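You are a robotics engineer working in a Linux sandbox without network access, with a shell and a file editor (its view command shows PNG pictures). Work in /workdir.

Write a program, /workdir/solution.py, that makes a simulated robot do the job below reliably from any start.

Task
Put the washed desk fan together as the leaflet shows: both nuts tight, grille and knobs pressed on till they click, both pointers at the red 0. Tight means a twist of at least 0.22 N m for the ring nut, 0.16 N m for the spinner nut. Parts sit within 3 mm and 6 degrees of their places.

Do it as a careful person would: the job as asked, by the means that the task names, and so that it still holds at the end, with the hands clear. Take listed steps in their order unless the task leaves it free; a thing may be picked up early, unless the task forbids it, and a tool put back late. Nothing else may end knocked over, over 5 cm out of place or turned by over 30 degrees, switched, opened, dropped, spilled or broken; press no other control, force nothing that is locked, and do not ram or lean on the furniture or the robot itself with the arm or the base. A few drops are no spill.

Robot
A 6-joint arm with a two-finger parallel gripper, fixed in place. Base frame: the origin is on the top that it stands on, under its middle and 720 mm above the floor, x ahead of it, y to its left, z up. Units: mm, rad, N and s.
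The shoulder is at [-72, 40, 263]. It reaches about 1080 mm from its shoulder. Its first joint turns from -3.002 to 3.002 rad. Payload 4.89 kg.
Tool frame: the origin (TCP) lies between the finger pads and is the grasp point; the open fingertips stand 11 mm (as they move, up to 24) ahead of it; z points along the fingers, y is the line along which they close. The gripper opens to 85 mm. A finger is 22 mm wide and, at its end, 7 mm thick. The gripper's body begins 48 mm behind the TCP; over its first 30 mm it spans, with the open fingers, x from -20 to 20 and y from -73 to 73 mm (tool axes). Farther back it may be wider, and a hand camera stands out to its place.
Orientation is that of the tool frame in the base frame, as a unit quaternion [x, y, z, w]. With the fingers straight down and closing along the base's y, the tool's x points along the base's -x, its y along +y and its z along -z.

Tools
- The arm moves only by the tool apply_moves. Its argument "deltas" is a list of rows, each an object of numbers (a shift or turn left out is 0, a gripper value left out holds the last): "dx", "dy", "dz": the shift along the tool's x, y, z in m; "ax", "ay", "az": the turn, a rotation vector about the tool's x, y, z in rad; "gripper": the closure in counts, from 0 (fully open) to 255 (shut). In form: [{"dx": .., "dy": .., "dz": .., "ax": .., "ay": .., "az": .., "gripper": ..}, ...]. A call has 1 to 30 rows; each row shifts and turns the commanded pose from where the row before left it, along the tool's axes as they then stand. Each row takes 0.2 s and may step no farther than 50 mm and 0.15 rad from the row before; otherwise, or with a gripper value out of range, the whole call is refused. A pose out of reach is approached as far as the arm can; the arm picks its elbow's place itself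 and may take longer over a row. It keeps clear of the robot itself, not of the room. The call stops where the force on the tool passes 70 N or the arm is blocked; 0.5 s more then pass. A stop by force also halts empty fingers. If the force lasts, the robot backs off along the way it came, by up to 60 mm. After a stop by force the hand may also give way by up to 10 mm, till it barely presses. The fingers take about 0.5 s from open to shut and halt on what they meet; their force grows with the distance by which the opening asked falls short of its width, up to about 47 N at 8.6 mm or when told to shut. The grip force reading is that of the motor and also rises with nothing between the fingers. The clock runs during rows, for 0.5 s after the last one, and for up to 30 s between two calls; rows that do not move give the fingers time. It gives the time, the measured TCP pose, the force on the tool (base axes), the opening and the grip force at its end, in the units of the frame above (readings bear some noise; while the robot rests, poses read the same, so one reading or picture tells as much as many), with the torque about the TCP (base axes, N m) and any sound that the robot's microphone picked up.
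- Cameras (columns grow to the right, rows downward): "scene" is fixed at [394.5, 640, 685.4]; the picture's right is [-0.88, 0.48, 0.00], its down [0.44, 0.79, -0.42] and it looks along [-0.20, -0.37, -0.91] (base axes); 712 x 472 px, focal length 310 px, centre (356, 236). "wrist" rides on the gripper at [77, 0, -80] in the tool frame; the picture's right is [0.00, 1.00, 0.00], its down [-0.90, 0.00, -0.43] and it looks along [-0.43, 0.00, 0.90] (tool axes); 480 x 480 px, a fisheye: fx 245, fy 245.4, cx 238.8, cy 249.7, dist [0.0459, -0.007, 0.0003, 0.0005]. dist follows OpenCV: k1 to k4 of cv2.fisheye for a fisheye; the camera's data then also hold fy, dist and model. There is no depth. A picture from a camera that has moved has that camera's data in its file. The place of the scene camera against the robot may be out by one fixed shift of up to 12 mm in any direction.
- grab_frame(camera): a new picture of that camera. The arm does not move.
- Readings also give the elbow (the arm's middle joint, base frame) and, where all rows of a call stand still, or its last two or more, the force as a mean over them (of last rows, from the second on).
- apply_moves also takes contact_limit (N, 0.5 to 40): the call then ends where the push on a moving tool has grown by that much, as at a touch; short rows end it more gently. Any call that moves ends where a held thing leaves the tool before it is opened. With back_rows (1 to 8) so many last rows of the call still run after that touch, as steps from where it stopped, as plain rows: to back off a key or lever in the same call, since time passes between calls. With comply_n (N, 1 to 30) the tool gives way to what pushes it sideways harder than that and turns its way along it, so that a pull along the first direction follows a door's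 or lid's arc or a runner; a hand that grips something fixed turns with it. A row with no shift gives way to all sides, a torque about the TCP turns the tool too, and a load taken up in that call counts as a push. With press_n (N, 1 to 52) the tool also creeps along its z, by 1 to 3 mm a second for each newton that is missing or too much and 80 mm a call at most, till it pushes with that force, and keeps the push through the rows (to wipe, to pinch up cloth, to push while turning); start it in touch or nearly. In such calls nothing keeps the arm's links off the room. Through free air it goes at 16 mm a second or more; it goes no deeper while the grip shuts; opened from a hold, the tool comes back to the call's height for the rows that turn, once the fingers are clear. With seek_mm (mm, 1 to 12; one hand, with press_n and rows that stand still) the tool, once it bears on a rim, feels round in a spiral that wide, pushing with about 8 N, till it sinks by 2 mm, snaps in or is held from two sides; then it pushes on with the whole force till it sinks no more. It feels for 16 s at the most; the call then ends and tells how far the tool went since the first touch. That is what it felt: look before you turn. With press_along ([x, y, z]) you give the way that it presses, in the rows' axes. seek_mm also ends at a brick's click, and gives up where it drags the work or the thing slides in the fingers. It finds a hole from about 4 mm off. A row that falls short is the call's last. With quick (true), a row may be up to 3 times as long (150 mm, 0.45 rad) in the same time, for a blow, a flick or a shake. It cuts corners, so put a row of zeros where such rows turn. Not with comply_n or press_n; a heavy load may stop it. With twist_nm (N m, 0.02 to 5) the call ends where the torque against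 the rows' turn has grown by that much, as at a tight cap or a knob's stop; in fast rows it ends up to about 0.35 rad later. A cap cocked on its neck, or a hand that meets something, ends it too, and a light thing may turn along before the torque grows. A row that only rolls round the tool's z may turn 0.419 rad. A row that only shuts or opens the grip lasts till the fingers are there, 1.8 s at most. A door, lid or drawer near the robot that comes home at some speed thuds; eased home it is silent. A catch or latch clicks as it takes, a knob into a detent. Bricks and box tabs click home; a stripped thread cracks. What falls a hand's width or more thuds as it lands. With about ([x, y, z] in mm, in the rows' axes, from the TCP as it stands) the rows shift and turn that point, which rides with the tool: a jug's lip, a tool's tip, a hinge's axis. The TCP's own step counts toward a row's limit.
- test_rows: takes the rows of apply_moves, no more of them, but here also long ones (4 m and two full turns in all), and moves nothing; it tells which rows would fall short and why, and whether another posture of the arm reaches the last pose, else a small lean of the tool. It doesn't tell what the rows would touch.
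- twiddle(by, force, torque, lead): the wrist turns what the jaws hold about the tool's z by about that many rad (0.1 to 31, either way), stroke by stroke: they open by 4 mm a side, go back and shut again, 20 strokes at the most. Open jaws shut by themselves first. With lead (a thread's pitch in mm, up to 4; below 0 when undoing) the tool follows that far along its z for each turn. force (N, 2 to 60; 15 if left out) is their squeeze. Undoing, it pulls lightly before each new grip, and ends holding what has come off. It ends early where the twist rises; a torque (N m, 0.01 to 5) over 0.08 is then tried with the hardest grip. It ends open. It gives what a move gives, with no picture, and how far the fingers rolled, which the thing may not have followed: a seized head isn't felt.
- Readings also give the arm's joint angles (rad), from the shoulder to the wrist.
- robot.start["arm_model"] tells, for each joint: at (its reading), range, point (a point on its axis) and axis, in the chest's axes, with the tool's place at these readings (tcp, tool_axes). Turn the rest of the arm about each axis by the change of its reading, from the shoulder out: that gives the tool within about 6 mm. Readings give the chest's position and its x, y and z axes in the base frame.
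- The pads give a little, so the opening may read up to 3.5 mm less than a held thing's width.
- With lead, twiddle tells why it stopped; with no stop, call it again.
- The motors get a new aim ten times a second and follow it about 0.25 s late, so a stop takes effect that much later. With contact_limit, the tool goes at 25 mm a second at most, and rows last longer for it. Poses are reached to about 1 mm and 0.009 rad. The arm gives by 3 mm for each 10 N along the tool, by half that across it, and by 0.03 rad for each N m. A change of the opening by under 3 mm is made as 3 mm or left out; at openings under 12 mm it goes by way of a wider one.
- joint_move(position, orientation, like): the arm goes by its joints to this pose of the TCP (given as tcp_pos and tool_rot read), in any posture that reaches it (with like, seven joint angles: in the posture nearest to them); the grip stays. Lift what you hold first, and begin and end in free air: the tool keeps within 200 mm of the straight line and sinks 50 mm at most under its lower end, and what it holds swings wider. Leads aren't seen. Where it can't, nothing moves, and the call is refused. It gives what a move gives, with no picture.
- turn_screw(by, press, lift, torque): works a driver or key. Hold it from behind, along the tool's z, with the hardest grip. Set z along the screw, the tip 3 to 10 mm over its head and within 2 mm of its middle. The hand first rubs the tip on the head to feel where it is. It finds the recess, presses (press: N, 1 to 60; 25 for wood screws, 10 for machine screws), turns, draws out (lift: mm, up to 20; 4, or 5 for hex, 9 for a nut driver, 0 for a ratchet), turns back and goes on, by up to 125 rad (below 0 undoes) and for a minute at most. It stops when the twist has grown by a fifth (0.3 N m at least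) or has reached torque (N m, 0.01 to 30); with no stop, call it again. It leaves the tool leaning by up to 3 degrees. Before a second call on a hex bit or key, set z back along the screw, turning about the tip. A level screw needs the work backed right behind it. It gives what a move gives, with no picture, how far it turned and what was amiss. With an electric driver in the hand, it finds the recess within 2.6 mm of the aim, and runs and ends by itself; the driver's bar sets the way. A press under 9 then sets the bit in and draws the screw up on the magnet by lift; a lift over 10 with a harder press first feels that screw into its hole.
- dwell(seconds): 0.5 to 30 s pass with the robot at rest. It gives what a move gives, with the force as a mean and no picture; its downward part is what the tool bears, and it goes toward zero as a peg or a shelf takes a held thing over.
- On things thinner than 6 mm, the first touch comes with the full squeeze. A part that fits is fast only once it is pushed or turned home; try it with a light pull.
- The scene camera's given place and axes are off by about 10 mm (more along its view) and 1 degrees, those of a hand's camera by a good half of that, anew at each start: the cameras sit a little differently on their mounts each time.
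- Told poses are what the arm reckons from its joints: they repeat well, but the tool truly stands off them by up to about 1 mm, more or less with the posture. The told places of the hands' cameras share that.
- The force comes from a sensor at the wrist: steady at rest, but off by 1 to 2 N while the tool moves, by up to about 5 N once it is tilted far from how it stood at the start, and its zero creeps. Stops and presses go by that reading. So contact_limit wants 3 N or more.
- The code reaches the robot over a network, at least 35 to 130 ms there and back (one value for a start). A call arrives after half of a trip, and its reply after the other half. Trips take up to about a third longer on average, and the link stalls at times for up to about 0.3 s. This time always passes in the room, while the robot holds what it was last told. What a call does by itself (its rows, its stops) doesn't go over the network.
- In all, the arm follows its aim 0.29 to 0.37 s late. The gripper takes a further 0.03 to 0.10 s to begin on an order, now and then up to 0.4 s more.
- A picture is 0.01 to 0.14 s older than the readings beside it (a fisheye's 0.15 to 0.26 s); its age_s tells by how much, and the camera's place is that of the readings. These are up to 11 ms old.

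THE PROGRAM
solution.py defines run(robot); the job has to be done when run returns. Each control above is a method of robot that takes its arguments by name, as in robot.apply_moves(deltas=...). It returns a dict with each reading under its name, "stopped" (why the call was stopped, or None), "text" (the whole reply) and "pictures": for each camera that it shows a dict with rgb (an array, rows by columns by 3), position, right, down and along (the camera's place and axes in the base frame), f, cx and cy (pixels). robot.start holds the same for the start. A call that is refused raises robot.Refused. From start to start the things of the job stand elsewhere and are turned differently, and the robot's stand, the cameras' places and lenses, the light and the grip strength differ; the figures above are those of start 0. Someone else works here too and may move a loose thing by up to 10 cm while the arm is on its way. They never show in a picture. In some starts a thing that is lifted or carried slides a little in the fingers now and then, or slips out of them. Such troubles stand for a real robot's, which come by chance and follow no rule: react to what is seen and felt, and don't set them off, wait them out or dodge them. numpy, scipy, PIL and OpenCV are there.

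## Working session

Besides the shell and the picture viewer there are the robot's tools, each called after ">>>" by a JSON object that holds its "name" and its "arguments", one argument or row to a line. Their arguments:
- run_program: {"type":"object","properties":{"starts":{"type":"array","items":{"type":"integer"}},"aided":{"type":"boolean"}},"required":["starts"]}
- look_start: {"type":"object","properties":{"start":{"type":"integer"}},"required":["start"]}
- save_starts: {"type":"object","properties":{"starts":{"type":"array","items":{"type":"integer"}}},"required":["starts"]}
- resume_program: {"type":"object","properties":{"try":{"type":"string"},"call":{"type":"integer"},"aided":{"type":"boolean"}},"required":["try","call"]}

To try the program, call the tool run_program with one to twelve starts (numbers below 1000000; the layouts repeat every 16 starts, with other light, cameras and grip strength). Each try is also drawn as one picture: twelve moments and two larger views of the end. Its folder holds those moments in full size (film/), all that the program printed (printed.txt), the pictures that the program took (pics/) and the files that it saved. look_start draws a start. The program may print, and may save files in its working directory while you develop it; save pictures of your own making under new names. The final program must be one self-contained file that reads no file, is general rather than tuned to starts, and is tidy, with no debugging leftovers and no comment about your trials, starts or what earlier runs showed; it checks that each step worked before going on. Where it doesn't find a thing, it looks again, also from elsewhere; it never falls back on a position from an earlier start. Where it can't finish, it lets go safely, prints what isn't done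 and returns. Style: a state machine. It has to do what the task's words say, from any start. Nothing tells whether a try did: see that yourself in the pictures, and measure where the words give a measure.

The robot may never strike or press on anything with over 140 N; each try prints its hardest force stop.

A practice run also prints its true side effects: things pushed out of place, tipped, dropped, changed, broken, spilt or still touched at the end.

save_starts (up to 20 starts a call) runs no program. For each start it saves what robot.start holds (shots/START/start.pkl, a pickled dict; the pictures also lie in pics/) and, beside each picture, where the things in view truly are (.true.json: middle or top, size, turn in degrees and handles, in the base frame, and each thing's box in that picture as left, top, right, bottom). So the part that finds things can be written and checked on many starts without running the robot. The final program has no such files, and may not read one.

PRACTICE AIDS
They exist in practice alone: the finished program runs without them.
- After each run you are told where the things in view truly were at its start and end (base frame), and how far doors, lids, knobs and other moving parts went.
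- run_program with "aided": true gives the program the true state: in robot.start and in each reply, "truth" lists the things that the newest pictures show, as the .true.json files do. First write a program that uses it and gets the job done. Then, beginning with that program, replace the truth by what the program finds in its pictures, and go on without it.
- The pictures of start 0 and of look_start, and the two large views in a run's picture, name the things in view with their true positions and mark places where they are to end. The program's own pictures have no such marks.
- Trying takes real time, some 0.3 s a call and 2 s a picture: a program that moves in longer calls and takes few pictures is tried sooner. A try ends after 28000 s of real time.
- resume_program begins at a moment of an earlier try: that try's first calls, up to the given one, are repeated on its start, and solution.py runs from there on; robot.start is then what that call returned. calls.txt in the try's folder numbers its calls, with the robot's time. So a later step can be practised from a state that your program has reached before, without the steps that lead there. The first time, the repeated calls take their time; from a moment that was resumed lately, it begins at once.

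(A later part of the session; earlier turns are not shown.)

View /workdir/pics/v.png

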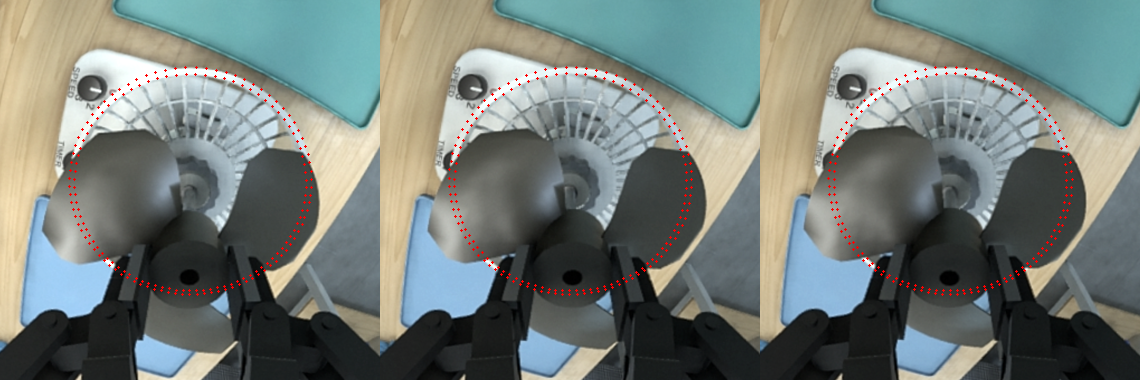

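```bash
cd /workdir && cat mk.sh && wc -l src/* && cat src/f_job.py
```

```text
cat src/[a-z]_*.py | grep -v '^ *note(' > core.py
cat src/[a-z]_*.py src/dev.py > solution.py
python -c "import core"
   64 src/a_head.py
  211 src/b_arm.py
   64 src/c_view.py
  112 src/d_base.py
   32 src/dev.py
   32 src/dev_plain.txt
   33 src/drop_hook.txt
  203 src/e_parts.py
  570 src/f_job.py
 1321 total
# ---------------------------------------------------------------- the job

ORDER = (KNOB, KNOB, GUARD, RING, ROTOR, SPINNER, GRILLE)
TRAY_FLOOR, TRAY_RIM = 4.0, 13.0
CARRY_HEIGHT = 52.0   # clears all loose parts but the grille
TRIES = 9             # for each part
YAWS = np.radians(np.arange(0, 360, 10))
LOOKOUTS = np.array([[200.0, 353, 370], [460, 323, 390], [740, 323, 370]])
CLOSER_LOOKOUTS = np.array([[x, y, 320.0] for y, xs in ((440, range(860, 0, -160)), (220, range(220, 900, 160)))
                            for x in xs])


@dataclass
class Hold:
    """How a part sits in the fingers: its foot and its axis in the tool frame."""
    foot: np.ndarray
    axis: np.ndarray
    pointer: float   # a knob's pointer, from the tool's yaw


class Job:
    """The state machine: each state is a method that returns the next one."""

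    def __init__(self, robot):
        self.robot, self.arm = robot, Arm(robot)
        self.mount, self.white = np.zeros(6), None
        self.base = None                   # the fan's x, y and yaw
        self.surveys = []
        self.loose = {kind: [] for kind in (GRILLE, GUARD, ROTOR, RING, SPINNER, KNOB)}
        self.step = self.troubles = 0
        self.foot = self.overhead = None   # the part that is due, and the view down on it
        self.home = None                   # the foot and the yaw of its last grasp off the fan
        self.tried = []                    # the yaws of its grasps so far
        self.hold = None
        self.placed = False                # whether the part that is due has been left on the fan

    def run(self):
        """Steps through the states, and prints how far the job got."""
        state = self.survey
        while state:
            try:
                note('STATE', state.__name__, self.step)
                state = state()
            except (Trouble, self.robot.Refused) as trouble:
                print(f"{state.__name__}: {trouble}")
                self.troubles += 1
                state = self.recover if self.troubles < TRIES + 3 else None
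        left = [kind.name for kind in ORDER[self.step:]]
        print("Not done: " + ", ".join(left) if left else "The fan is put together.")

    # ------------------------------------------------------------ states

    def survey(self):
        """Looks over the table till the fan and the part that is due have been seen."""
        self.surveys, fan_seen = [], False
        if self.white is not None:
            self.loose[self.kind] = []
        for count, eye in enumerate([*LOOKOUTS, *CLOSER_LOOKOUTS], 1):
            view = self.look_from(eye, np.pi / 2, floor=225)
            self.surveys.append(view)
            fan_seen = fan_seen or self.spot_fan(view, 300)
            if self.white is not None:
                self.spot_parts(view)
            if count >= len(LOOKOUTS) and fan_seen:
                return self.calibrate if self.white is None else self.find
        raise Trouble("the fan's base is nowhere to be seen")

    def calibrate(self):
        """Finds how the hand camera truly sits, from views of the base's scales."""
        self.arm.grip(70)
        stations = [(0, 45, 0, 190), (0, 45, 0, 85), (90, -90, 20, 160), (90, 10, 35, 85), (90, 110, 20, 160),
                    (165, -25, 0, 85), (165, -25, 0, 190)]
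        views = []
        for bearing, x, y, height in stations:
            self.go(self.arm.at(on_base(self.base, [x, y], height), self.base[2] + np.radians(bearing)))
            views.append(self.look())
        self.mount, self.base = calibrate(views + self.surveys[:3], self.base)
        panels = [view.plan(on_base(self.base, [0, 0], PANEL_TOP), 20, 1)[0] for view in views]
        self.white = np.median(panels, axis=(0, 1, 2))
        note('cal', self.mount * [1, 1, 1, 1e3, 1e3, 1e3], self.base, self.white, self.target(0))
        for view in self.surveys[:3]:
            view.white = self.white
            self.spot_parts(view)
        note({k.name: v for k, v in self.loose.items()})
        return self.find

    def find(self):
        """Looks straight down on the part that is due."""
        kind = self.kind
        guesses = [foot + UP[:3] * (kind.height + 170) for foot in self.loose[kind]]
        for eye in [*guesses, *CLOSER_LOOKOUTS]:
            for _ in range(3):
                self.overhead = self.look_from(eye)
                feet = self.spot_parts(self.overhead)
                if not feet:
                    break
                self.foot = min(feet, key=lambda foot: distance(foot, eye))
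                above = self.foot + UP[:3] * (kind.height + 170)
                if np.linalg.norm(above - eye) < 20:
                    return self.pick
                eye = above
        raise Trouble(f"the {kind.name} is nowhere to be seen")

    def pick(self):
        """Makes sure that the part is still there, grips it and lifts it."""
        kind, arm = self.kind, self.arm
        opening = max(kind.width + 11, 24)
        arm.grip(opening)
        yaw, lean = self.choose_grasp()[[3, 5]]
        above = UP * (kind.height - kind.tips + 14)
        self.go(self.grasp(yaw, lean) + above)
        view = self.look()
        self.foot = fit_edges([self.overhead, view], kind.edges, self.foot, (20, 20, 0.001))[0]
        share = fit_edges([view], kind.edges, self.foot, (0.3, 0.3, 0.001))[2]
        note('foot', self.foot, share, yaw, lean, truth(kind, self.foot))
        if share < 0.35 or not looks_like(view, kind, self.foot, demand=0.6):
            raise Trouble(f"the {kind.name} is no longer where it was")
        grasp = self.grasp(yaw, lean)
        arm.ease_down(grasp + above - UP * 10)
        self.tried.append(yaw)
        unladen = arm.push
        if arm.feel(grasp, step=2):
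            arm.rise(1.5)
            if arm.pose[2] - grasp[2] > kind.height - kind.tips - 3:
                raise Trouble(f"the fingers don't get down beside the {kind.name}")
        arm.grip(0)
        if not self.holding():
            raise Trouble(f"the fingers missed the {kind.name}")
        axes = axes_of(arm.pose)
        pointer = pointer_of(self.overhead, self.foot)[0] - yaw if kind is KNOB else 0.0
        self.hold = Hold((self.foot - arm.pose[:3]) @ axes, axes[2], pointer)
        if self.foot[2] < PANEL_TOP / 2 or self.home is None:
            self.home = self.foot, yaw
        self.loose[kind] = [foot for foot in self.loose[kind] if distance(foot, self.foot) > kind.radius]
        note('gripped', arm.pose - grasp, arm.width, self.hold.foot)
        arm.move(arm.aim + UP * 10, step=3)
        note('weight', unladen - arm.push)
        rim_pinched = kind.tips < TRAY_RIM and arm.width > kind.width + 1
        if unladen - arm.push > (1.5 if rim_pinched else 4.5):
            arm.feel(grasp, step=2)
            self.let_go()
            raise Trouble(f"something else comes up with the {kind.name}")
        return self.place

    def place(self):
        """Carries the part to its place on the fan, lowers it and lets go."""
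        kind, arm = self.kind, self.arm
        if kind is KNOB:
            self.look_at_place()
        clear = 20 + (kind.entry if kind is KNOB else SHAFT_TOP + 7 * (kind is GRILLE))
        yaw = self.choose_yaw(clear)
        if kind is GRILLE:
            self.look_past_grille(clear, yaw)
        for nudge in [np.zeros(3), np.zeros(3), *1.5 * heading(np.arange(4) * np.pi / 2)]:
            self.line_up(clear, yaw, watch_fan=kind not in (KNOB, GRILLE))
            pose = self.line_up(kind.entry + 7, yaw, watch_fan=False) + np.r_[nudge, 0, 0, 0]
            arm.clicked = False
            if self.lower(pose):
                self.let_go()
                return self.fasten
            arm.rise(kind.entry + 9 - self.held_foot()[2])
        raise Trouble(f"the {kind.name} doesn't go on")

    def fasten(self):
        """Checks that the part is on its place, and presses or screws it home."""
        kind, self.placed = self.kind, True
        if self.seen_in_place(self.look_at_place()) is None:
            raise Trouble(f"the {kind.name} isn't on its place")
        if kind is KNOB:
            self.set_pointer()
            self.press_home()
            self.set_pointer()
        elif kind is GRILLE:
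            self.press_home()
        elif kind.torque:
            self.screw_home()
        self.step += 1
        self.placed = self.arm.clicked = False
        self.troubles, self.home, self.tried = 0, None, []
        return self.find if self.step < len(ORDER) else self.withdraw

    def recover(self):
        """Puts back what is held, and goes on from what a new look shows."""
        arm = self.arm
        if self.hold and self.holding():
            self.put_back()
        self.let_go()
        if self.troubles >= TRIES or self.step == len(ORDER):
            return self.withdraw
        if self.white is not None:
            view = self.look_from(self.place_lookout())
            self.spot_fan(view, 150)
            start_anew = self.kind in (KNOB, GRILLE) and not arm.clicked and self.troubles % 3 == 0
            if self.seen_in_place(view) is not None and not start_anew:
                return self.fasten
        self.placed = False
        return self.survey

    def withdraw(self):
        """Takes the hand clear of the fan."""
        self.arm.rise(100)
        self.arm.grip(85)
        return None

    # ------------------------------------------------------------ what is where

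    @property
    def kind(self):
        """The kind of part that is due."""
        return ORDER[self.step]

    def fitted(self, kind):
        return kind in ORDER[:self.step]

    def target(self, height):
        """The point at a height over the place of the part that is due."""
        return on_base(self.base, STEMS[self.step] if self.kind is KNOB else SHAFT, height)

    def obstacles(self, but=None):
        """The fan and the loose parts as x, y, top and radius, without what stands at a place."""
        if self.base is None:
            return []
        fan = BASE_SHAPE + [(SHAFT, kind.seat + kind.height, kind.radius) for kind in ORDER[2:self.step + self.placed]]
        things = [(*on_base(self.base, spot, top), radius) for spot, top, radius in fan]
        for kind, feet in self.loose.items():
            tiers = [(45, 91), (62, 70), (72, 22)] if kind is GRILLE else [(kind.height, kind.radius)]
            things += [(*foot + UP[:3] * top, radius) for foot in feet for top, radius in tiers]
        return [thing for thing in things if but is None or distance(thing, but) > 12]

    def look(self):
        picture = self.robot.grab_frame(camera="wrist")["pictures"]["wrist"]
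        return View(picture, self.arm.pose, self.arm.width, self.mount, self.white)

    def look_from(self, eye, yaw=None, floor=CARRY_HEIGHT):
        """Takes a picture with the camera as near to a point as it gets."""
        arm = self.arm
        radius, bearing = arm.polar(eye)
        easier = np.sign(600 - radius) * heading(bearing)
        yaw = arm.aim[3] if yaw is None else yaw
        options = []
        for shift in (0, 30, 60, 100, 140, 200):
            for other in YAWS[::3]:
                pose = arm.at(eye + shift * easier + CAMERA[0] * heading(other) + CAMERA[2] * UP[:3], other)
                options.append((shift + 3 * abs(pose[3] - yaw), pose))
        self.go(self.best(options, self.obstacles(), 12), floor)
        return self.look()

    def place_lookout(self):
        """Where the camera sees both the due part's place and the marks that locate the fan."""
        if self.kind is KNOB:
            return on_base(self.base, STEMS[self.step] / 2 + [25, 5], 215)
        return on_base(self.base, [45, 10], 330) if self.kind is GUARD else self.target(self.kind.seat + 215)

    def look_at_place(self):
        view = self.look_from(self.place_lookout())
        self.confirm_fan(view)
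        return view

    def look_past_grille(self, height, yaw):
        """Looks at the fan with the held grille, which would hide it, off to one side."""
        self.go(self.carrying(self.target(height) + 120 * heading(yaw), yaw))
        view = self.look()
        rim = self.held_foot() + (GRILLE.radius + 4) * heading(YAWS)
        view.hide(np.r_[rim, rim + UP[:3] * 42])
        self.confirm_fan(view)

    def confirm_fan(self, view):
        if not self.spot_fan(view, 150):
            raise Trouble("the fan is no longer where it was")

    def spot_fan(self, view, reach):
        """Updates the fan's place from its scales or, once they are on, from its guard or grille."""
        if not self.fitted(GUARD):
            base = search_base(view, self.base)
            self.base = self.base if base is None else base
            return base is not None
        marks = [(GUARD.edges[:2], GUARD.seat)]
        if self.kind is GRILLE and not self.hold:
            marks.insert(0, (GRILLE.edges, GRILLE.rest))
        for edges, level in marks:
            shaft = self.target(level)
            foot, _, share = fit_edges([view], edges, shaft)
            for spot in round_spots(view, edges, shaft, reach)[:1] if share < 0.7 else []:
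                other, _, other_share = fit_edges([view], edges, spot)
                if other_share > share + 0.1:
                    foot, share = other, other_share
            note('   rim', foot - shaft, share)
            if share > 0.52:
                self.base = self.base + np.r_[(foot - shaft)[:2], 0]
                return True
        return False

    def spot_parts(self, view):
        """Updates the loose parts' places from a view; gives those of the kind that is due."""
        found = {}
        for kind, known in self.loose.items():
            if kind not in ORDER[self.step:]:
                self.loose[kind] = []
                continue
            taken = [(foot, other.radius) for other, feet in self.loose.items() for foot in feet
                     if other.radius > 2 * kind.radius and other is not ROTOR]
            taken += [(stem, 10) for stem in on_base(self.base, STEMS[:self.step], 0)]
            for level in (TRAY_FLOOR, PANEL_TOP, kind.rest) if kind is self.kind else (TRAY_FLOOR,):
                feet = find_parts(view, kind, np.r_[view.eye[:2], level], 0.72 * view.eye[2])
                found[kind] = [foot for foot in feet if all(distance(foot, spot) > radius for spot, radius in taken)]
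                if found[kind]:
                    break
            unseen = [old for old in known if all(distance(old, foot) > 25 for foot in found[kind])]
            self.loose[kind] = (found[kind] + unseen)[:ORDER[self.step:].count(kind)]
        return found[self.kind]

    def seen_in_place(self, view):
        """The foot of the part that is due, if a view shows it on its place."""
        for place in (self.target(self.kind.rest), self.target(self.kind.seat)):
            for foot in find_parts(view, self.kind, place, 10, demand=0.7):
                note('in place', foot, place, truth(self.kind, place))
                if distance(foot, place) < 3.5:
                    return foot
        return None

    # ------------------------------------------------------------ moving and gripping

    def best(self, options, obstacles, margin, lifts=(0,)):
        """The cheapest of some poses that is clear of all things, and in reach at each lift."""
        hand = np.array(hand_shape(self.arm.width))
        for _, pose in sorted(options, key=lambda option: option[0]):
            if (clearance(pose, hand, obstacles, margin=margin) > 0
                    and self.arm.reaches(*(pose + UP * lift for lift in lifts))):
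                return pose
        raise Trouble("the hand can't get there")

    def go(self, pose, floor=CARRY_HEIGHT):
        """Moves through free air, giving the fan a wide berth once its guard is on."""
        load = [(*self.hold.foot + [0, 0, 7], self.kind.radius)] if self.hold else []
        self.arm.travel(pose, self.obstacles(), floor, load, slope=4 * self.fitted(GUARD))

    def grasp(self, yaw, lean, foot=None):
        """The pose that grips the part that is due: the guard by its rim, the others round their middle."""
        kind = self.kind
        spot = (self.foot if foot is None else foot) + UP[:3] * (kind.tips + 5 + 9 * abs(np.sin(lean)))
        pose = self.arm.at(spot + 85 * (kind is GUARD) * heading(yaw + np.pi / 2), yaw, lean)
        pose[:3] -= (tip_reach(kind.width) - 5) * axes_of(pose)[:, 2]
        return pose

    def choose_grasp(self):
        """The most upright grasp that is in reach and leaves the fingers room."""
        kind, yaws, costs = self.kind, YAWS, np.zeros(len(YAWS))
        if kind is ROTOR:
            yaws = blade_of(self.overhead, self.foot)[0] + np.radians(np.arange(5, 360, 60))
        elif kind is GUARD:
            costs = -3 * heading(yaws + np.radians(130))[:, 1]
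        elif kind is not GRILLE:
            costs = 100 * clutter(self.overhead, kind, self.foot, yaws)
            note('clutter', costs[:18].round())
            costs += sum(8 * np.cos(yaws - yaw) ** 8 for yaw in self.tried)
        if kind is KNOB:
            costs += 2 * np.maximum(np.abs(wrap(pointer_of(self.overhead, self.foot)[0] - yaws)) - 1.6, 0)
        poses = [(cost + 40 * abs(lean), self.grasp(yaw, lean)) for yaw, cost in zip(yaws, costs)
                 for lean in np.linspace(-0.6, 0.6, 13)]
        options = [(cost + 0.3 * abs(pose[3] - self.arm.swing(pose)), pose) for cost, pose in poses]
        return self.best(options, self.obstacles(but=self.foot), 1, lifts=(CARRY_HEIGHT, 0))

    def holding(self):
        return max(self.kind.width - 5, 0.9) < self.arm.width < self.kind.width + 5

    def held_foot(self):
        return self.arm.pose[:3] + axes_of(self.arm.pose) @ self.hold.foot

    def carrying(self, foot, yaw):
        """The pose at which the held part stands upright on a point."""
        axis = FINGERS_DOWN @ self.hold.axis
        tilt = np.cross(axis, UP[:3]) / np.sinc(np.arccos(min(axis[2], 1)) / np.pi)
        pose = np.r_[self.arm.at(foot, yaw)[:4], tilt[:2]]
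        pose[:3] -= axes_of(pose) @ self.hold.foot
        return pose

    def check_hold(self, view):
        """Measures how the part now sits in the fingers."""
        kind, axes, expected = self.kind, axes_of(view.pose), self.held_foot()
        slack = (1, 4, 0.1 if kind in (GUARD, GRILLE) else 0.001)
        spots = [expected - UP[:3] * slide for slide in (0, -4, 4, 8)]
        for sag in (0, 8, 12, 16, 20) if kind is GUARD else (0,):
            spots += round_spots(view, kind.edges, expected - UP[:3] * sag, 9)[:1]
        fits = [fit_edges([view], kind.edges, spot, slack) for spot in spots]
        foot, tilt, share = max(fits, key=lambda fit: fit[2] - np.abs(fit[0] - expected) @ [0.017, 0.017, 0.005])
        note('hold', foot, (foot - expected) @ axes, tilt, share, 'target', self.target(0)[:2], truth(kind, foot))
        if share < 0.3:
            raise Trouble(f"the {kind.name} has shifted in the fingers")
        self.hold.foot = (foot - view.pose[:3]) @ axes
        self.hold.axis = turn([*tilt, 0])[:, 2] @ axes

    def choose_yaw(self, height):
        """The tool's yaw for placing: a knob's pointer toward 0, the scales in view beside the guard."""
        kind, foot = self.kind, self.target(self.kind.rest)
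        wish = {KNOB: self.base[2] + np.pi / 2 - self.hold.pointer,
                GUARD: self.base[2] + np.radians(160)}.get(kind, self.arm.swing(foot))
        options = [(abs(wrap(change)), self.carrying(foot, wish + change)) for change in YAWS]
        return self.best(options, self.obstacles(but=foot), 1, lifts=(height - kind.rest, 0))[3]

    def line_up(self, height, yaw, watch_fan):
        """Brings the held part over its place by sight; gives the pose that does so."""
        pose = self.carrying(self.target(height), yaw)
        for _ in range(3):
            if distance(pose, self.arm.aim) > 8:
                self.go(pose)
            else:
                self.arm.move(pose, step=10)
            view = self.look()
            if watch_fan:
                self.confirm_fan(view)
            self.check_hold(view)
            pose = self.carrying(self.target(height), yaw)
            if np.linalg.norm((pose - view.pose) * [1, 1, 0, 0, 50, 50]) < 2.5:
                break
        return pose

    def lower(self, pose):
        """Lowers the held part from a pose over its place; tells whether it went on."""
        kind, arm = self.kind, self.arm
        arm.ease_down(pose - UP * 4, drop=4)
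        arm.feel(pose - UP * (kind.entry + 10 - kind.rest), force=3)
        note('touch', self.held_foot(), arm.last['contact_force'])
        if kind is SPINNER:
            return self.start_thread()
        for aid in ({"comply_n": 2}, {"seek_mm": 4}, {"seek_mm": 4}):
            if self.held_foot()[2] > kind.rest + 3.5 and kind is not GUARD:
                arm.press(7, **aid)
                note(aid, self.held_foot(), arm.last['contact_force'])
        return self.held_foot()[2] < (kind.entry + kind.rest) / 2

    def start_thread(self):
        """Turns the held nut onto its thread; tells whether it then stays on under a light pull."""
        arm = self.arm
        arm.press(6, comply_n=2)
        foot, yaw = self.held_foot(), arm.pose[3]
        path = np.array([self.carrying(foot, yaw - angle) for angle in np.linspace(0, 2.2, 12)])
        path[:, 3] = np.unwrap(path[:, 3])
        arm.move(*(path - path[0] + arm.aim))
        arm.aim, height = arm.pose, arm.pose[2]
        note('turned', self.held_foot(), arm.last['contact_force'])
        arm.rise(5)
        note('pulled', arm.pose[2] - height, arm.last['contact_force'])
        return arm.pose[2] - height < 2.5

    def let_go(self):
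        arm = self.arm
        arm.grip(max(arm.width + 12, 24))
        self.hold = None
        arm.rise(25)

    def put_back(self):
        """Sets the held part down where it came from or, failing that, straight below."""
        arm, down = self.arm, self.carrying(*self.home)
        if self.troubles > TRIES:
            down = arm.aim + UP * (down - arm.aim)
        elif distance(arm.pose, down) > 5:
            self.go(down + UP * 25)
        arm.feel(down - UP * 10, step=2)

    # ------------------------------------------------------------ fastening

    def over_place(self, height, turned=0.0):
        """An upright grasp of the part on its place, from which the hand can turn by an angle."""
        foot = self.target(height)
        wish = self.base[2] + np.pi / 2 - turned / 2 if self.kind is KNOB else self.arm.swing(foot)
        grasps = [(abs(wrap(change)), self.grasp(wish + change, 0, foot)) for change in YAWS]
        options = [(cost, pose) for cost, pose in grasps if self.arm.easy(pose + SPIN * turned)]
        return self.best(options, self.obstacles(but=foot), 1)

    def set_pointer(self):
        """Turns the knob till its pointer is seen at the red 0."""
        arm = self.arm
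        for _ in range(6):
            view = self.look_from(self.target(175))
            foot = self.seen_in_place(view)
            if foot is None:
                raise Trouble("the knob isn't on its stem")
            error = wrap(self.base[2] + np.pi / 2 - pointer_of(view, foot)[0])
            note('pointer error', np.degrees(error), 'base yaw', np.degrees(self.base[2]))
            if abs(error) < np.radians(3 if arm.clicked else 2):
                return
            error = np.clip(error, -1.5, 1.5)
            grasp = self.over_place(KNOB.rest + 1, error)
            arm.grip(KNOB.width + 11)
            self.reach_down(grasp, 20)
            arm.grip(KNOB.width - 5)
            arm.move(arm.aim + SPIN * error)
            self.let_go()
        raise Trouble("the knob's pointer doesn't stay at 0")

    def reach_down(self, pose, last):
        """Goes to a pose from above, feeling its way at the last; tells whether it touched."""
        self.go(pose + UP * (last + 6))
        self.arm.ease_down(pose + UP * last)
        return self.arm.feel(pose, step=2)

    def touch_top(self):
        """Sets the fingertips on the part; gives how far it stands above its seat."""
        kind, arm = self.kind, self.arm
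        arm.grip(33 if kind is RING else 0)
        pose = self.over_place(kind.rest)
        pose[2] = kind.seat + kind.height + tip_reach(arm.width)
        if not self.reach_down(pose - UP * 6, kind.rest - kind.seat + 11):
            raise Trouble(f"the {kind.name} isn't on its place")
        note('top', arm.pose - pose)
        return arm.pose[2] - pose[2]

    def press_home(self):
        """Presses on the part with shut fingers, harder and harder till it clicks."""
        arm = self.arm
        if self.touch_top() > 5:
            raise Trouble(f"the {self.kind.name} stands too high to be pressed")
        for force in (15, 25, 34, 42, 48, 52):
            arm.press(force, comply_n=4)
            note('press', force, arm.pose, arm.last['contact_force'], arm.clicked)
            if arm.clicked:
                break
        arm.rise(15)
        if not arm.clicked:
            raise Trouble(f"the {self.kind.name} didn't click")

    def screw_home(self):
        """Runs the nut down its thread and tightens it."""
        kind, arm = self.kind, self.arm
        height = kind.seat + np.clip(self.touch_top(), 0, kind.rest - kind.seat)
        arm.rise(5)
        arm.grip(kind.width + 11)
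        self.reach_down(self.over_place(height + 1), 16)
        for _ in range(7):
            snug = arm.screw(4 * np.pi, kind.torque + 0.065)
            note('screw', arm.pose, arm.last['stopped'], arm.last.get('fingers rolled'))
            if self.spot_fan(self.look(), 15):
                arm.move(np.r_[self.target(arm.aim[2]), arm.aim[3], 0, 0])
            note('   shaft', self.target(0), truth(kind, self.target(0)), truth(None, self.target(0)))
            if snug and self.tighten():
                break
        else:
            raise Trouble(f"the {kind.name} doesn't get tight")
        arm.rise(20)
        self.look_at_place()
        note('   shaft', self.target(0), truth(kind, self.target(0)), truth(None, self.target(0)))
        if self.touch_top() > 2.5:
            raise Trouble(f"the {kind.name} jams before it is home")
        arm.rise(10)

    def tighten(self):
        """Turns the nut on a little at a time; tells whether it bears the twist asked.

        Torque readings chatter under a hard grip, so all of several have to show it.
        The fan's starting to turn along on the table, which takes more twist, shows it too.
        """
        kind, arm = self.kind, self.arm
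        zero, sightings, tight = arm.twists(2).mean(), [], False
        arm.grip(0)
        while len(sightings) < 12 and not tight:
            if sightings:
                arm.send([{"az": 0.013}] * 4)
            view = self.look()
            self.spot_fan(view, 15)
            sightings.append((view, self.target(GUARD.seat)))
            note('twist', arm.last['moment'][2] - zero, len(sightings) > 1 and np.degrees(guard_turn(*sightings[-2:])), truth(kind, view.pose), truth(None, view.pose))
            tight = len(sightings) > 1 and (guard_turn(*sightings[-2:]) < -0.023
                                            or arm.twists(6).min() - zero > kind.torque + 0.02)
        arm.grip(kind.width + 11)
        arm.aim = arm.pose
        return tight


def run(robot):
    Job(robot).run()
```

```bash
cd /workdir && cat src/a_head.py src/b_arm.py src/c_view.py
```

```text
"""Puts the desk fan together in the leaflet's order.

Order: both knobs, rear guard, ring nut, rotor, spinner nut, front grille.
The hand camera is first calibrated on the scales printed on the fan's base.
Each part then passes through the states find, pick, place and fasten. Each
state checks its own result; where that is amiss, the state recover puts back
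what is held and looks anew. Lengths are in mm, angles in rad.

A pose is [x, y, z, yaw, roll, lean]: yaw is the direction from the hand
camera to the fingers, lean a turn about the line along which they close.
"""
from dataclasses import dataclass

import cv2
import numpy as np
from scipy import ndimage
from scipy.optimize import least_squares
from scipy.spatial.transform import Rotation

UP, SPIN = np.eye(6)[2:4]
FINGERS_DOWN = np.diag([-1.0, 1, -1])


class Trouble(Exception):
    """A step did not work."""


def wrap(angle):
    return (angle + np.pi) % (2 * np.pi) - np.pi


def distance(one, other):
    """How far apart two places are, seen from above."""
    return np.hypot(one[0] - other[0], one[1] - other[1])


def heading(angle):
    """The level unit vector in a direction."""
    return np.stack([np.cos(angle), np.sin(angle), np.zeros_like(angle)], -1)


def turn(vector):
    """The matrix of a rotation vector."""
    return cv2.Rodrigues(np.array(vector, float))[0]


def axes_of(pose):
    """The tool's axes, as columns, at a pose."""
    return turn([0, 0, pose[3]]) @ turn([pose[4], pose[5], 0]) @ FINGERS_DOWN


def pose_of(position, axes, yaw_near):
    """The pose with these axes whose yaw lies nearest to yaw_near."""
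    z, w = Rotation.from_matrix(axes @ FINGERS_DOWN).as_quat()[2:]
    yaw = yaw_near + wrap(2 * np.arctan2(z, w) - yaw_near)
    tilt = Rotation.from_matrix(turn([0, 0, -yaw]) @ axes @ FINGERS_DOWN).as_rotvec()
    return np.r_[position, yaw, tilt[:2]]


def tip_reach(opening):
    """How far the fingertips stand ahead of the TCP: they swing on an arc."""
    return np.sqrt(57.0 ** 2 - (opening / 2 - 6) ** 2) - 33


# ---------------------------------------------------------------- the arm

STILL = {"dx": 0.0}
PITCH = 1.0         # of both threads
FREE_RADIUS = 420   # nearer than this to its first joint, the arm has to stay low


class Arm:
    """Moves to poses in the base frame and keeps track of the commanded one."""

    def __init__(self, robot):
        self.robot = robot
        self.last = robot.start
        model = robot.start["arm_model"]
        chest = np.array(robot.start["chest position"])
        point, axis = np.array(model["point"]) + chest, np.array(model["axis"])
        tcp = np.array(model["tcp"]) + chest
        self.pivot = point[0]
        self.side = (tcp - point[0]) @ axis[1]
        self.span = sum(np.linalg.norm(np.cross(point[j] - point[i], axis[1]))
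                        for i, j in ((1, 3), (3, 4)))
        self.hand_length = (tcp - point[5]) @ axis[6]
        self.wrist_length = abs((tcp - point[5]) @ axis[5])
        self.roll_limit = model["range"][6][1] - 0.12
        self.aim = self.pose
        self.clicked = False

    @property
    def pose(self):
        joints = self.last["joint angles"]
        axes = Rotation.from_quat(self.last["tool_rot"]).as_matrix()
        return pose_of(self.last["tcp_pos"], axes, joints[0] - joints[6])

    @property
    def width(self):
        return self.last["width"]

    @property
    def push(self):
        """The upward force on the tool."""
        return self.last["contact_force"][2]

    def polar(self, place):
        """A place's distance and bearing from the first joint."""
        x, y = place[0] - self.pivot[0], place[1] - self.pivot[1]
        return np.hypot(x, y), np.arctan2(y, x)

    def swing(self, place):
        """The first joint's angle with the wrist over a place."""
        radius, bearing = self.polar(place)
        return bearing - np.arcsin(min(1.0, self.side / radius))

    def at(self, position, yaw, lean=0.0):
        """A pose, with its yaw in the turn that the last joint covers."""
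        middle = self.swing(position)
        return np.r_[position, middle + wrap(yaw - middle), 0, lean]

    def posture(self, pose):
        """How much too far a pose is for a bent elbow, and whether the last joint is off its stops."""
        axes = axes_of(pose)
        wrist = pose[:3] - self.hand_length * axes[:, 2]
        swing = self.swing(wrist)
        across = heading(swing + np.pi / 2)
        outward = np.cross(axes[:, 2], across)
        outward /= np.linalg.norm(outward)
        joint = wrist - self.wrist_length * outward - self.side * across
        roll = np.arctan2(outward @ axes[:, 1], -outward @ axes[:, 0])
        return (np.linalg.norm(joint - self.pivot) - self.span + 10,
                abs(roll) < self.roll_limit and abs(swing - pose[3] - roll) < 1)

    def easy(self, pose):
        """Whether a pose suits both the elbow and the last joint."""
        stretch, free = self.posture(pose)
        return stretch < 0 and free

    def reaches(self, *poses):
        """Whether the arm can go to these poses, one after the other."""
        if not all(self.easy(pose) for pose in poses):
            return False
        if all(self.polar(pose)[0] >= FREE_RADIUS for pose in poses):
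            return True
        path = [*self.arc(self.aim, self.outside(poses[0]), 5), *poses]
        return "would fall short" not in self.robot.test_rows(deltas=self.rows(path))["text"]

    def outside(self, pose):
        """The nearest pose from which the arm is free to rise."""
        radius, bearing = self.polar(pose)
        return pose + np.r_[max(0, FREE_RADIUS - radius) * heading(bearing), 0, 0, 0]

    def arc(self, start, goal, count, slope=0.0):
        """Poses on a curve round the first joint; with a steep slope it climbs early and sinks late."""
        path = np.linspace(start, goal, count)
        radius, bearing = np.linspace(self.polar(start), self.polar(goal), count).T
        path[:, :2] = self.pivot[:2] + radius[:, None] * heading(bearing)[:, :2]
        climb = np.linspace(0, slope * distance(start, goal), count)
        path[:, 2] = np.clip(np.minimum(start[2] + climb, goal[2] + climb[::-1]), path[:, 2], path[:, 2].max())
        return path

    @staticmethod
    def rows(path):
        """The rows of apply_moves that lead along poses."""
        rows = []
        for before, after in zip(path, path[1:]):
            axes = axes_of(before)
            shift = axes.T @ (after[:3] - before[:3]) / 1000
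            twist = Rotation.from_matrix(axes.T @ axes_of(after)).as_rotvec()
            rows.append(dict(zip(("dx", "dy", "dz", "ax", "ay", "az"), map(float, [*shift, *twist]))))
        return rows

    def send(self, rows, **options):
        """Runs rows; tells whether all of them ran."""
        for first in range(0, len(rows), 30):
            self.last = self.robot.apply_moves(deltas=rows[first:first + 30], **options)
            self.clicked |= any(sound in str(self.last.get("heard")) for sound in ("snap", "click"))
            if self.last["stopped"] or "out of reach" in self.last["text"]:
                self.aim = self.pose
                return False
        return True

    def move(self, *goals, step=40.0):
        """Goes through free air, starting and stopping smoothly."""
        corners = np.array([self.aim, *goals])
        legs = np.diff(corners, axis=0)
        time = np.r_[0, np.cumsum(1e-6 + np.maximum(np.linalg.norm(legs[:, :3], axis=1) / step,
                                                    np.linalg.norm(legs[:, 3:], axis=1) / 0.13))]
        count = int(np.ceil(time[-1]))
        pace = np.convolve(np.ones(count), np.ones(min(count, 3)))
        ticks = np.r_[0, np.cumsum(pace)] / pace.sum() * time[-1]
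        path = np.stack([np.interp(ticks, time, column) for column in corners.T], 1)
        if not self.send(self.rows(path) + [STILL] * 2):
            raise Trouble(self.last["stopped"] or "a pose is out of reach")
        self.aim = corners[-1] + 0.7 * (self.pose - corners[-1])

    def ease_down(self, goal, drop=6.0):
        """Comes down on a pose in short steps, each of which takes out the error left."""
        for share in (0.66, 0.33, 0.0):
            self.move(goal + UP * drop * share, step=20)

    def feel(self, goal, force=4.0, step=1.0):
        """Goes slowly toward a pose; tells whether it touched something on the way."""
        count = int(np.ceil(np.linalg.norm(goal[:3] - self.aim[:3]) / step)) + 1
        if self.send(self.rows(np.linspace(self.aim, goal, count + 1)) + [STILL], contact_limit=force):
            self.aim = goal.copy()
            return False
        if "force" not in (self.last["stopped"] or ""):
            raise Trouble(self.last["stopped"] or "a pose is out of reach")
        return True

    def press(self, force, **options):
        """Pushes straight down."""
        down = -axes_of(self.pose)[2]
        self.send([STILL] * 8, press_n=force, press_along=[float(part) for part in down], **options)
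        self.aim = self.pose

    def screw(self, angle, torque):
        """Turns a nut down its thread; tells whether the twist rose to the torque."""
        self.last = self.robot.twiddle(by=angle, force=20, torque=torque, lead=PITCH)
        self.aim = self.pose
        return "torque asked" in (self.last["stopped"] or "")

    def twists(self, count):
        """Some readings of the torque about the vertical."""
        return np.array([self.robot.dwell(seconds=0.5)["moment"][2] for _ in range(count)])

    def rise(self, height):
        """Goes straight up, by so much more as the arm has given way under a push."""
        goal = self.aim + UP * (height + 0.45 * max(0.0, self.push - 2))
        if self.posture(goal)[0] < 0:
            self.move(goal, step=15)
        self.aim = self.pose

    def grip(self, opening):
        counts = int(round(255 * (1 - min(opening, 85) / 85)))
        self.send([{"gripper": counts}, STILL, STILL])

    def travel(self, goal, obstacles, floor, load, slope):
        """Goes to a pose on a way high enough for the hand and its load to clear all things."""
        stops = [self.aim, self.outside(self.aim), self.outside(goal), goal]
        if np.linalg.norm(goal[:2] - self.aim[:2]) < 40:
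            stops = [self.aim, goal]
        path = np.concatenate([self.arc(a, b, 25, slope) for a, b in zip(stops, stops[1:])])
        body = np.array([*hand_shape(self.width), *load])
        need = np.array([pose[2] - clearance(pose, body, obstacles, floor, 12) for pose in path])
        run = np.r_[0, np.cumsum(np.linalg.norm(np.diff(path[:, [0, 1, 3]] * [1, 1, 80], axis=0), axis=1))]
        need = ndimage.maximum_filter1d(need, 3)
        ramps = need[None] - 1.5 * np.abs(run[:, None] - run[None])
        path[:, 2] = np.maximum(path[:, 2], ramps.max(1))
        for pose in path[1:-1]:
            pose[:3] -= max(0, self.posture(pose)[0]) * heading(self.polar(pose)[1])
        self.move(*path, goal, step=32 if len(load) else 45)


def hand_shape(opening):
    """The hand's underside as discs: x, y, z in the tool frame, and radius."""
    pairs = [(opening / 2 + 4, tip_reach(opening), 12), (opening / 2 + 16, tip_reach(opening) - 32, 18),
             (opening / 4 + 30, -38, 24)]
    return [(0, side * y, z, radius) for y, z, radius in pairs for side in (-1, 1)] + [
        (0, 0, -48, 40), (80, 0, -60, 30), (-45, 0, -80, 28), (0, 0, -175, 170)]


def clearance(pose, body, obstacles, floor=-np.inf, margin=0.0):
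    """How far a body of discs could sink from a pose. An obstacle is x, y, top, radius."""
    points = pose[:3] + body[:, :3] @ axes_of(pose).T
    room = points[:, 2].min() - floor
    for x, y, top, radius in obstacles:
        over = np.hypot(points[:, 0] - x, points[:, 1] - y) < radius + body[:, 3] + margin
        if over.any():
            room = min(room, points[over, 2].min() - top - margin)
    return room


# ---------------------------------------------------------------- pictures

CAMERA = np.array([77.0, 0, -80])   # roughly where the hand camera is, in the tool frame


class View:
    """A picture of the hand camera; mount is the camera's error of place and aim."""

    def __init__(self, picture, pose, opening, mount, white=None):
        self.picture, self.pose, self.white = picture, pose, white
        self.rgb = picture["rgb"].astype(np.float32)
        self.set_mount(mount)
        self.clear = np.zeros(self.rgb.shape[:2], np.float32)   # 1 where the room is in clear view
        cv2.circle(self.clear, (int(picture["cx"]), int(picture["cy"])), int(1.1 * picture["f"]), 1, -1)
        self.hide_fingers(opening)

    def set_mount(self, mount):
        told = np.array([self.picture[name] for name in ("right", "down", "along")]).T
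        self.eye = self.picture["position"] + told @ mount[:3]
        self.axes = told @ turn(mount[3:])

    def project(self, points):
        lens = self.picture
        local = (points - self.eye) @ self.axes
        off_axis = np.maximum(np.hypot(local[..., 0], local[..., 1]), 1e-9)
        angle = np.arctan2(off_axis, local[..., 2])
        scale = angle * np.polyval([*lens["dist"][::-1], 1], angle ** 2) / off_axis
        return local[..., :2] * scale[..., None] * [lens["f"], lens["fy"]] + [lens["cx"], lens["cy"]]

    def hide(self, corners):
        """Leaves out what lies behind a solid with these corners."""
        cv2.fillConvexPoly(self.clear, cv2.convexHull(np.round(self.project(corners)).astype(np.int32)), 0)

    def hide_fingers(self, opening):
        gap, tip = opening / 2, tip_reach(opening)
        cuts = [(11.5, gap, gap + 8, tip), (11.5, gap, gap + 14, tip - 34), (18, gap - 1, gap + 24, tip - 36),
                (20, gap / 2 - 4, gap / 4 + 58, -45), (38, 0, 75, -50), (38, 0, 75, -75)]
        for side in (-1, 1):
            for pair in zip(cuts, cuts[1:]):
                corners = [(sign * x, side * y, z) for x, *ys, z in pair for y in ys for sign in (-1, 1)]
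                self.hide(self.pose[:3] + np.array(corners) @ axes_of(self.pose).T)

    def sample(self, pixels):
        """The colours at a grid of pixels, and whether each is in clear view."""
        grid = pixels.astype(np.float32)
        return (np.maximum(cv2.remap(self.rgb, grid, None, cv2.INTER_CUBIC), 0),
                cv2.remap(self.clear, grid, None, cv2.INTER_LINEAR) > 0.99)

    def plan(self, centre, reach, grain, yaw=0.0):
        """A level square seen from straight above: colours, clear view and each cell's place."""
        steps = np.arange(-round(reach / grain), round(reach / grain) + 1) * grain
        places = centre + steps[None, :, None] * heading(yaw) + steps[:, None, None] * heading(yaw + np.pi / 2)
        return *self.sample(self.project(places)), places


def disc(radius):
    size = 2 * int(radius) + 1
    return cv2.getStructuringElement(cv2.MORPH_ELLIPSE, (size, size))


def blur(image, sigma):
    return cv2.GaussianBlur(image.astype(np.float32), (0, 0), sigma)
```

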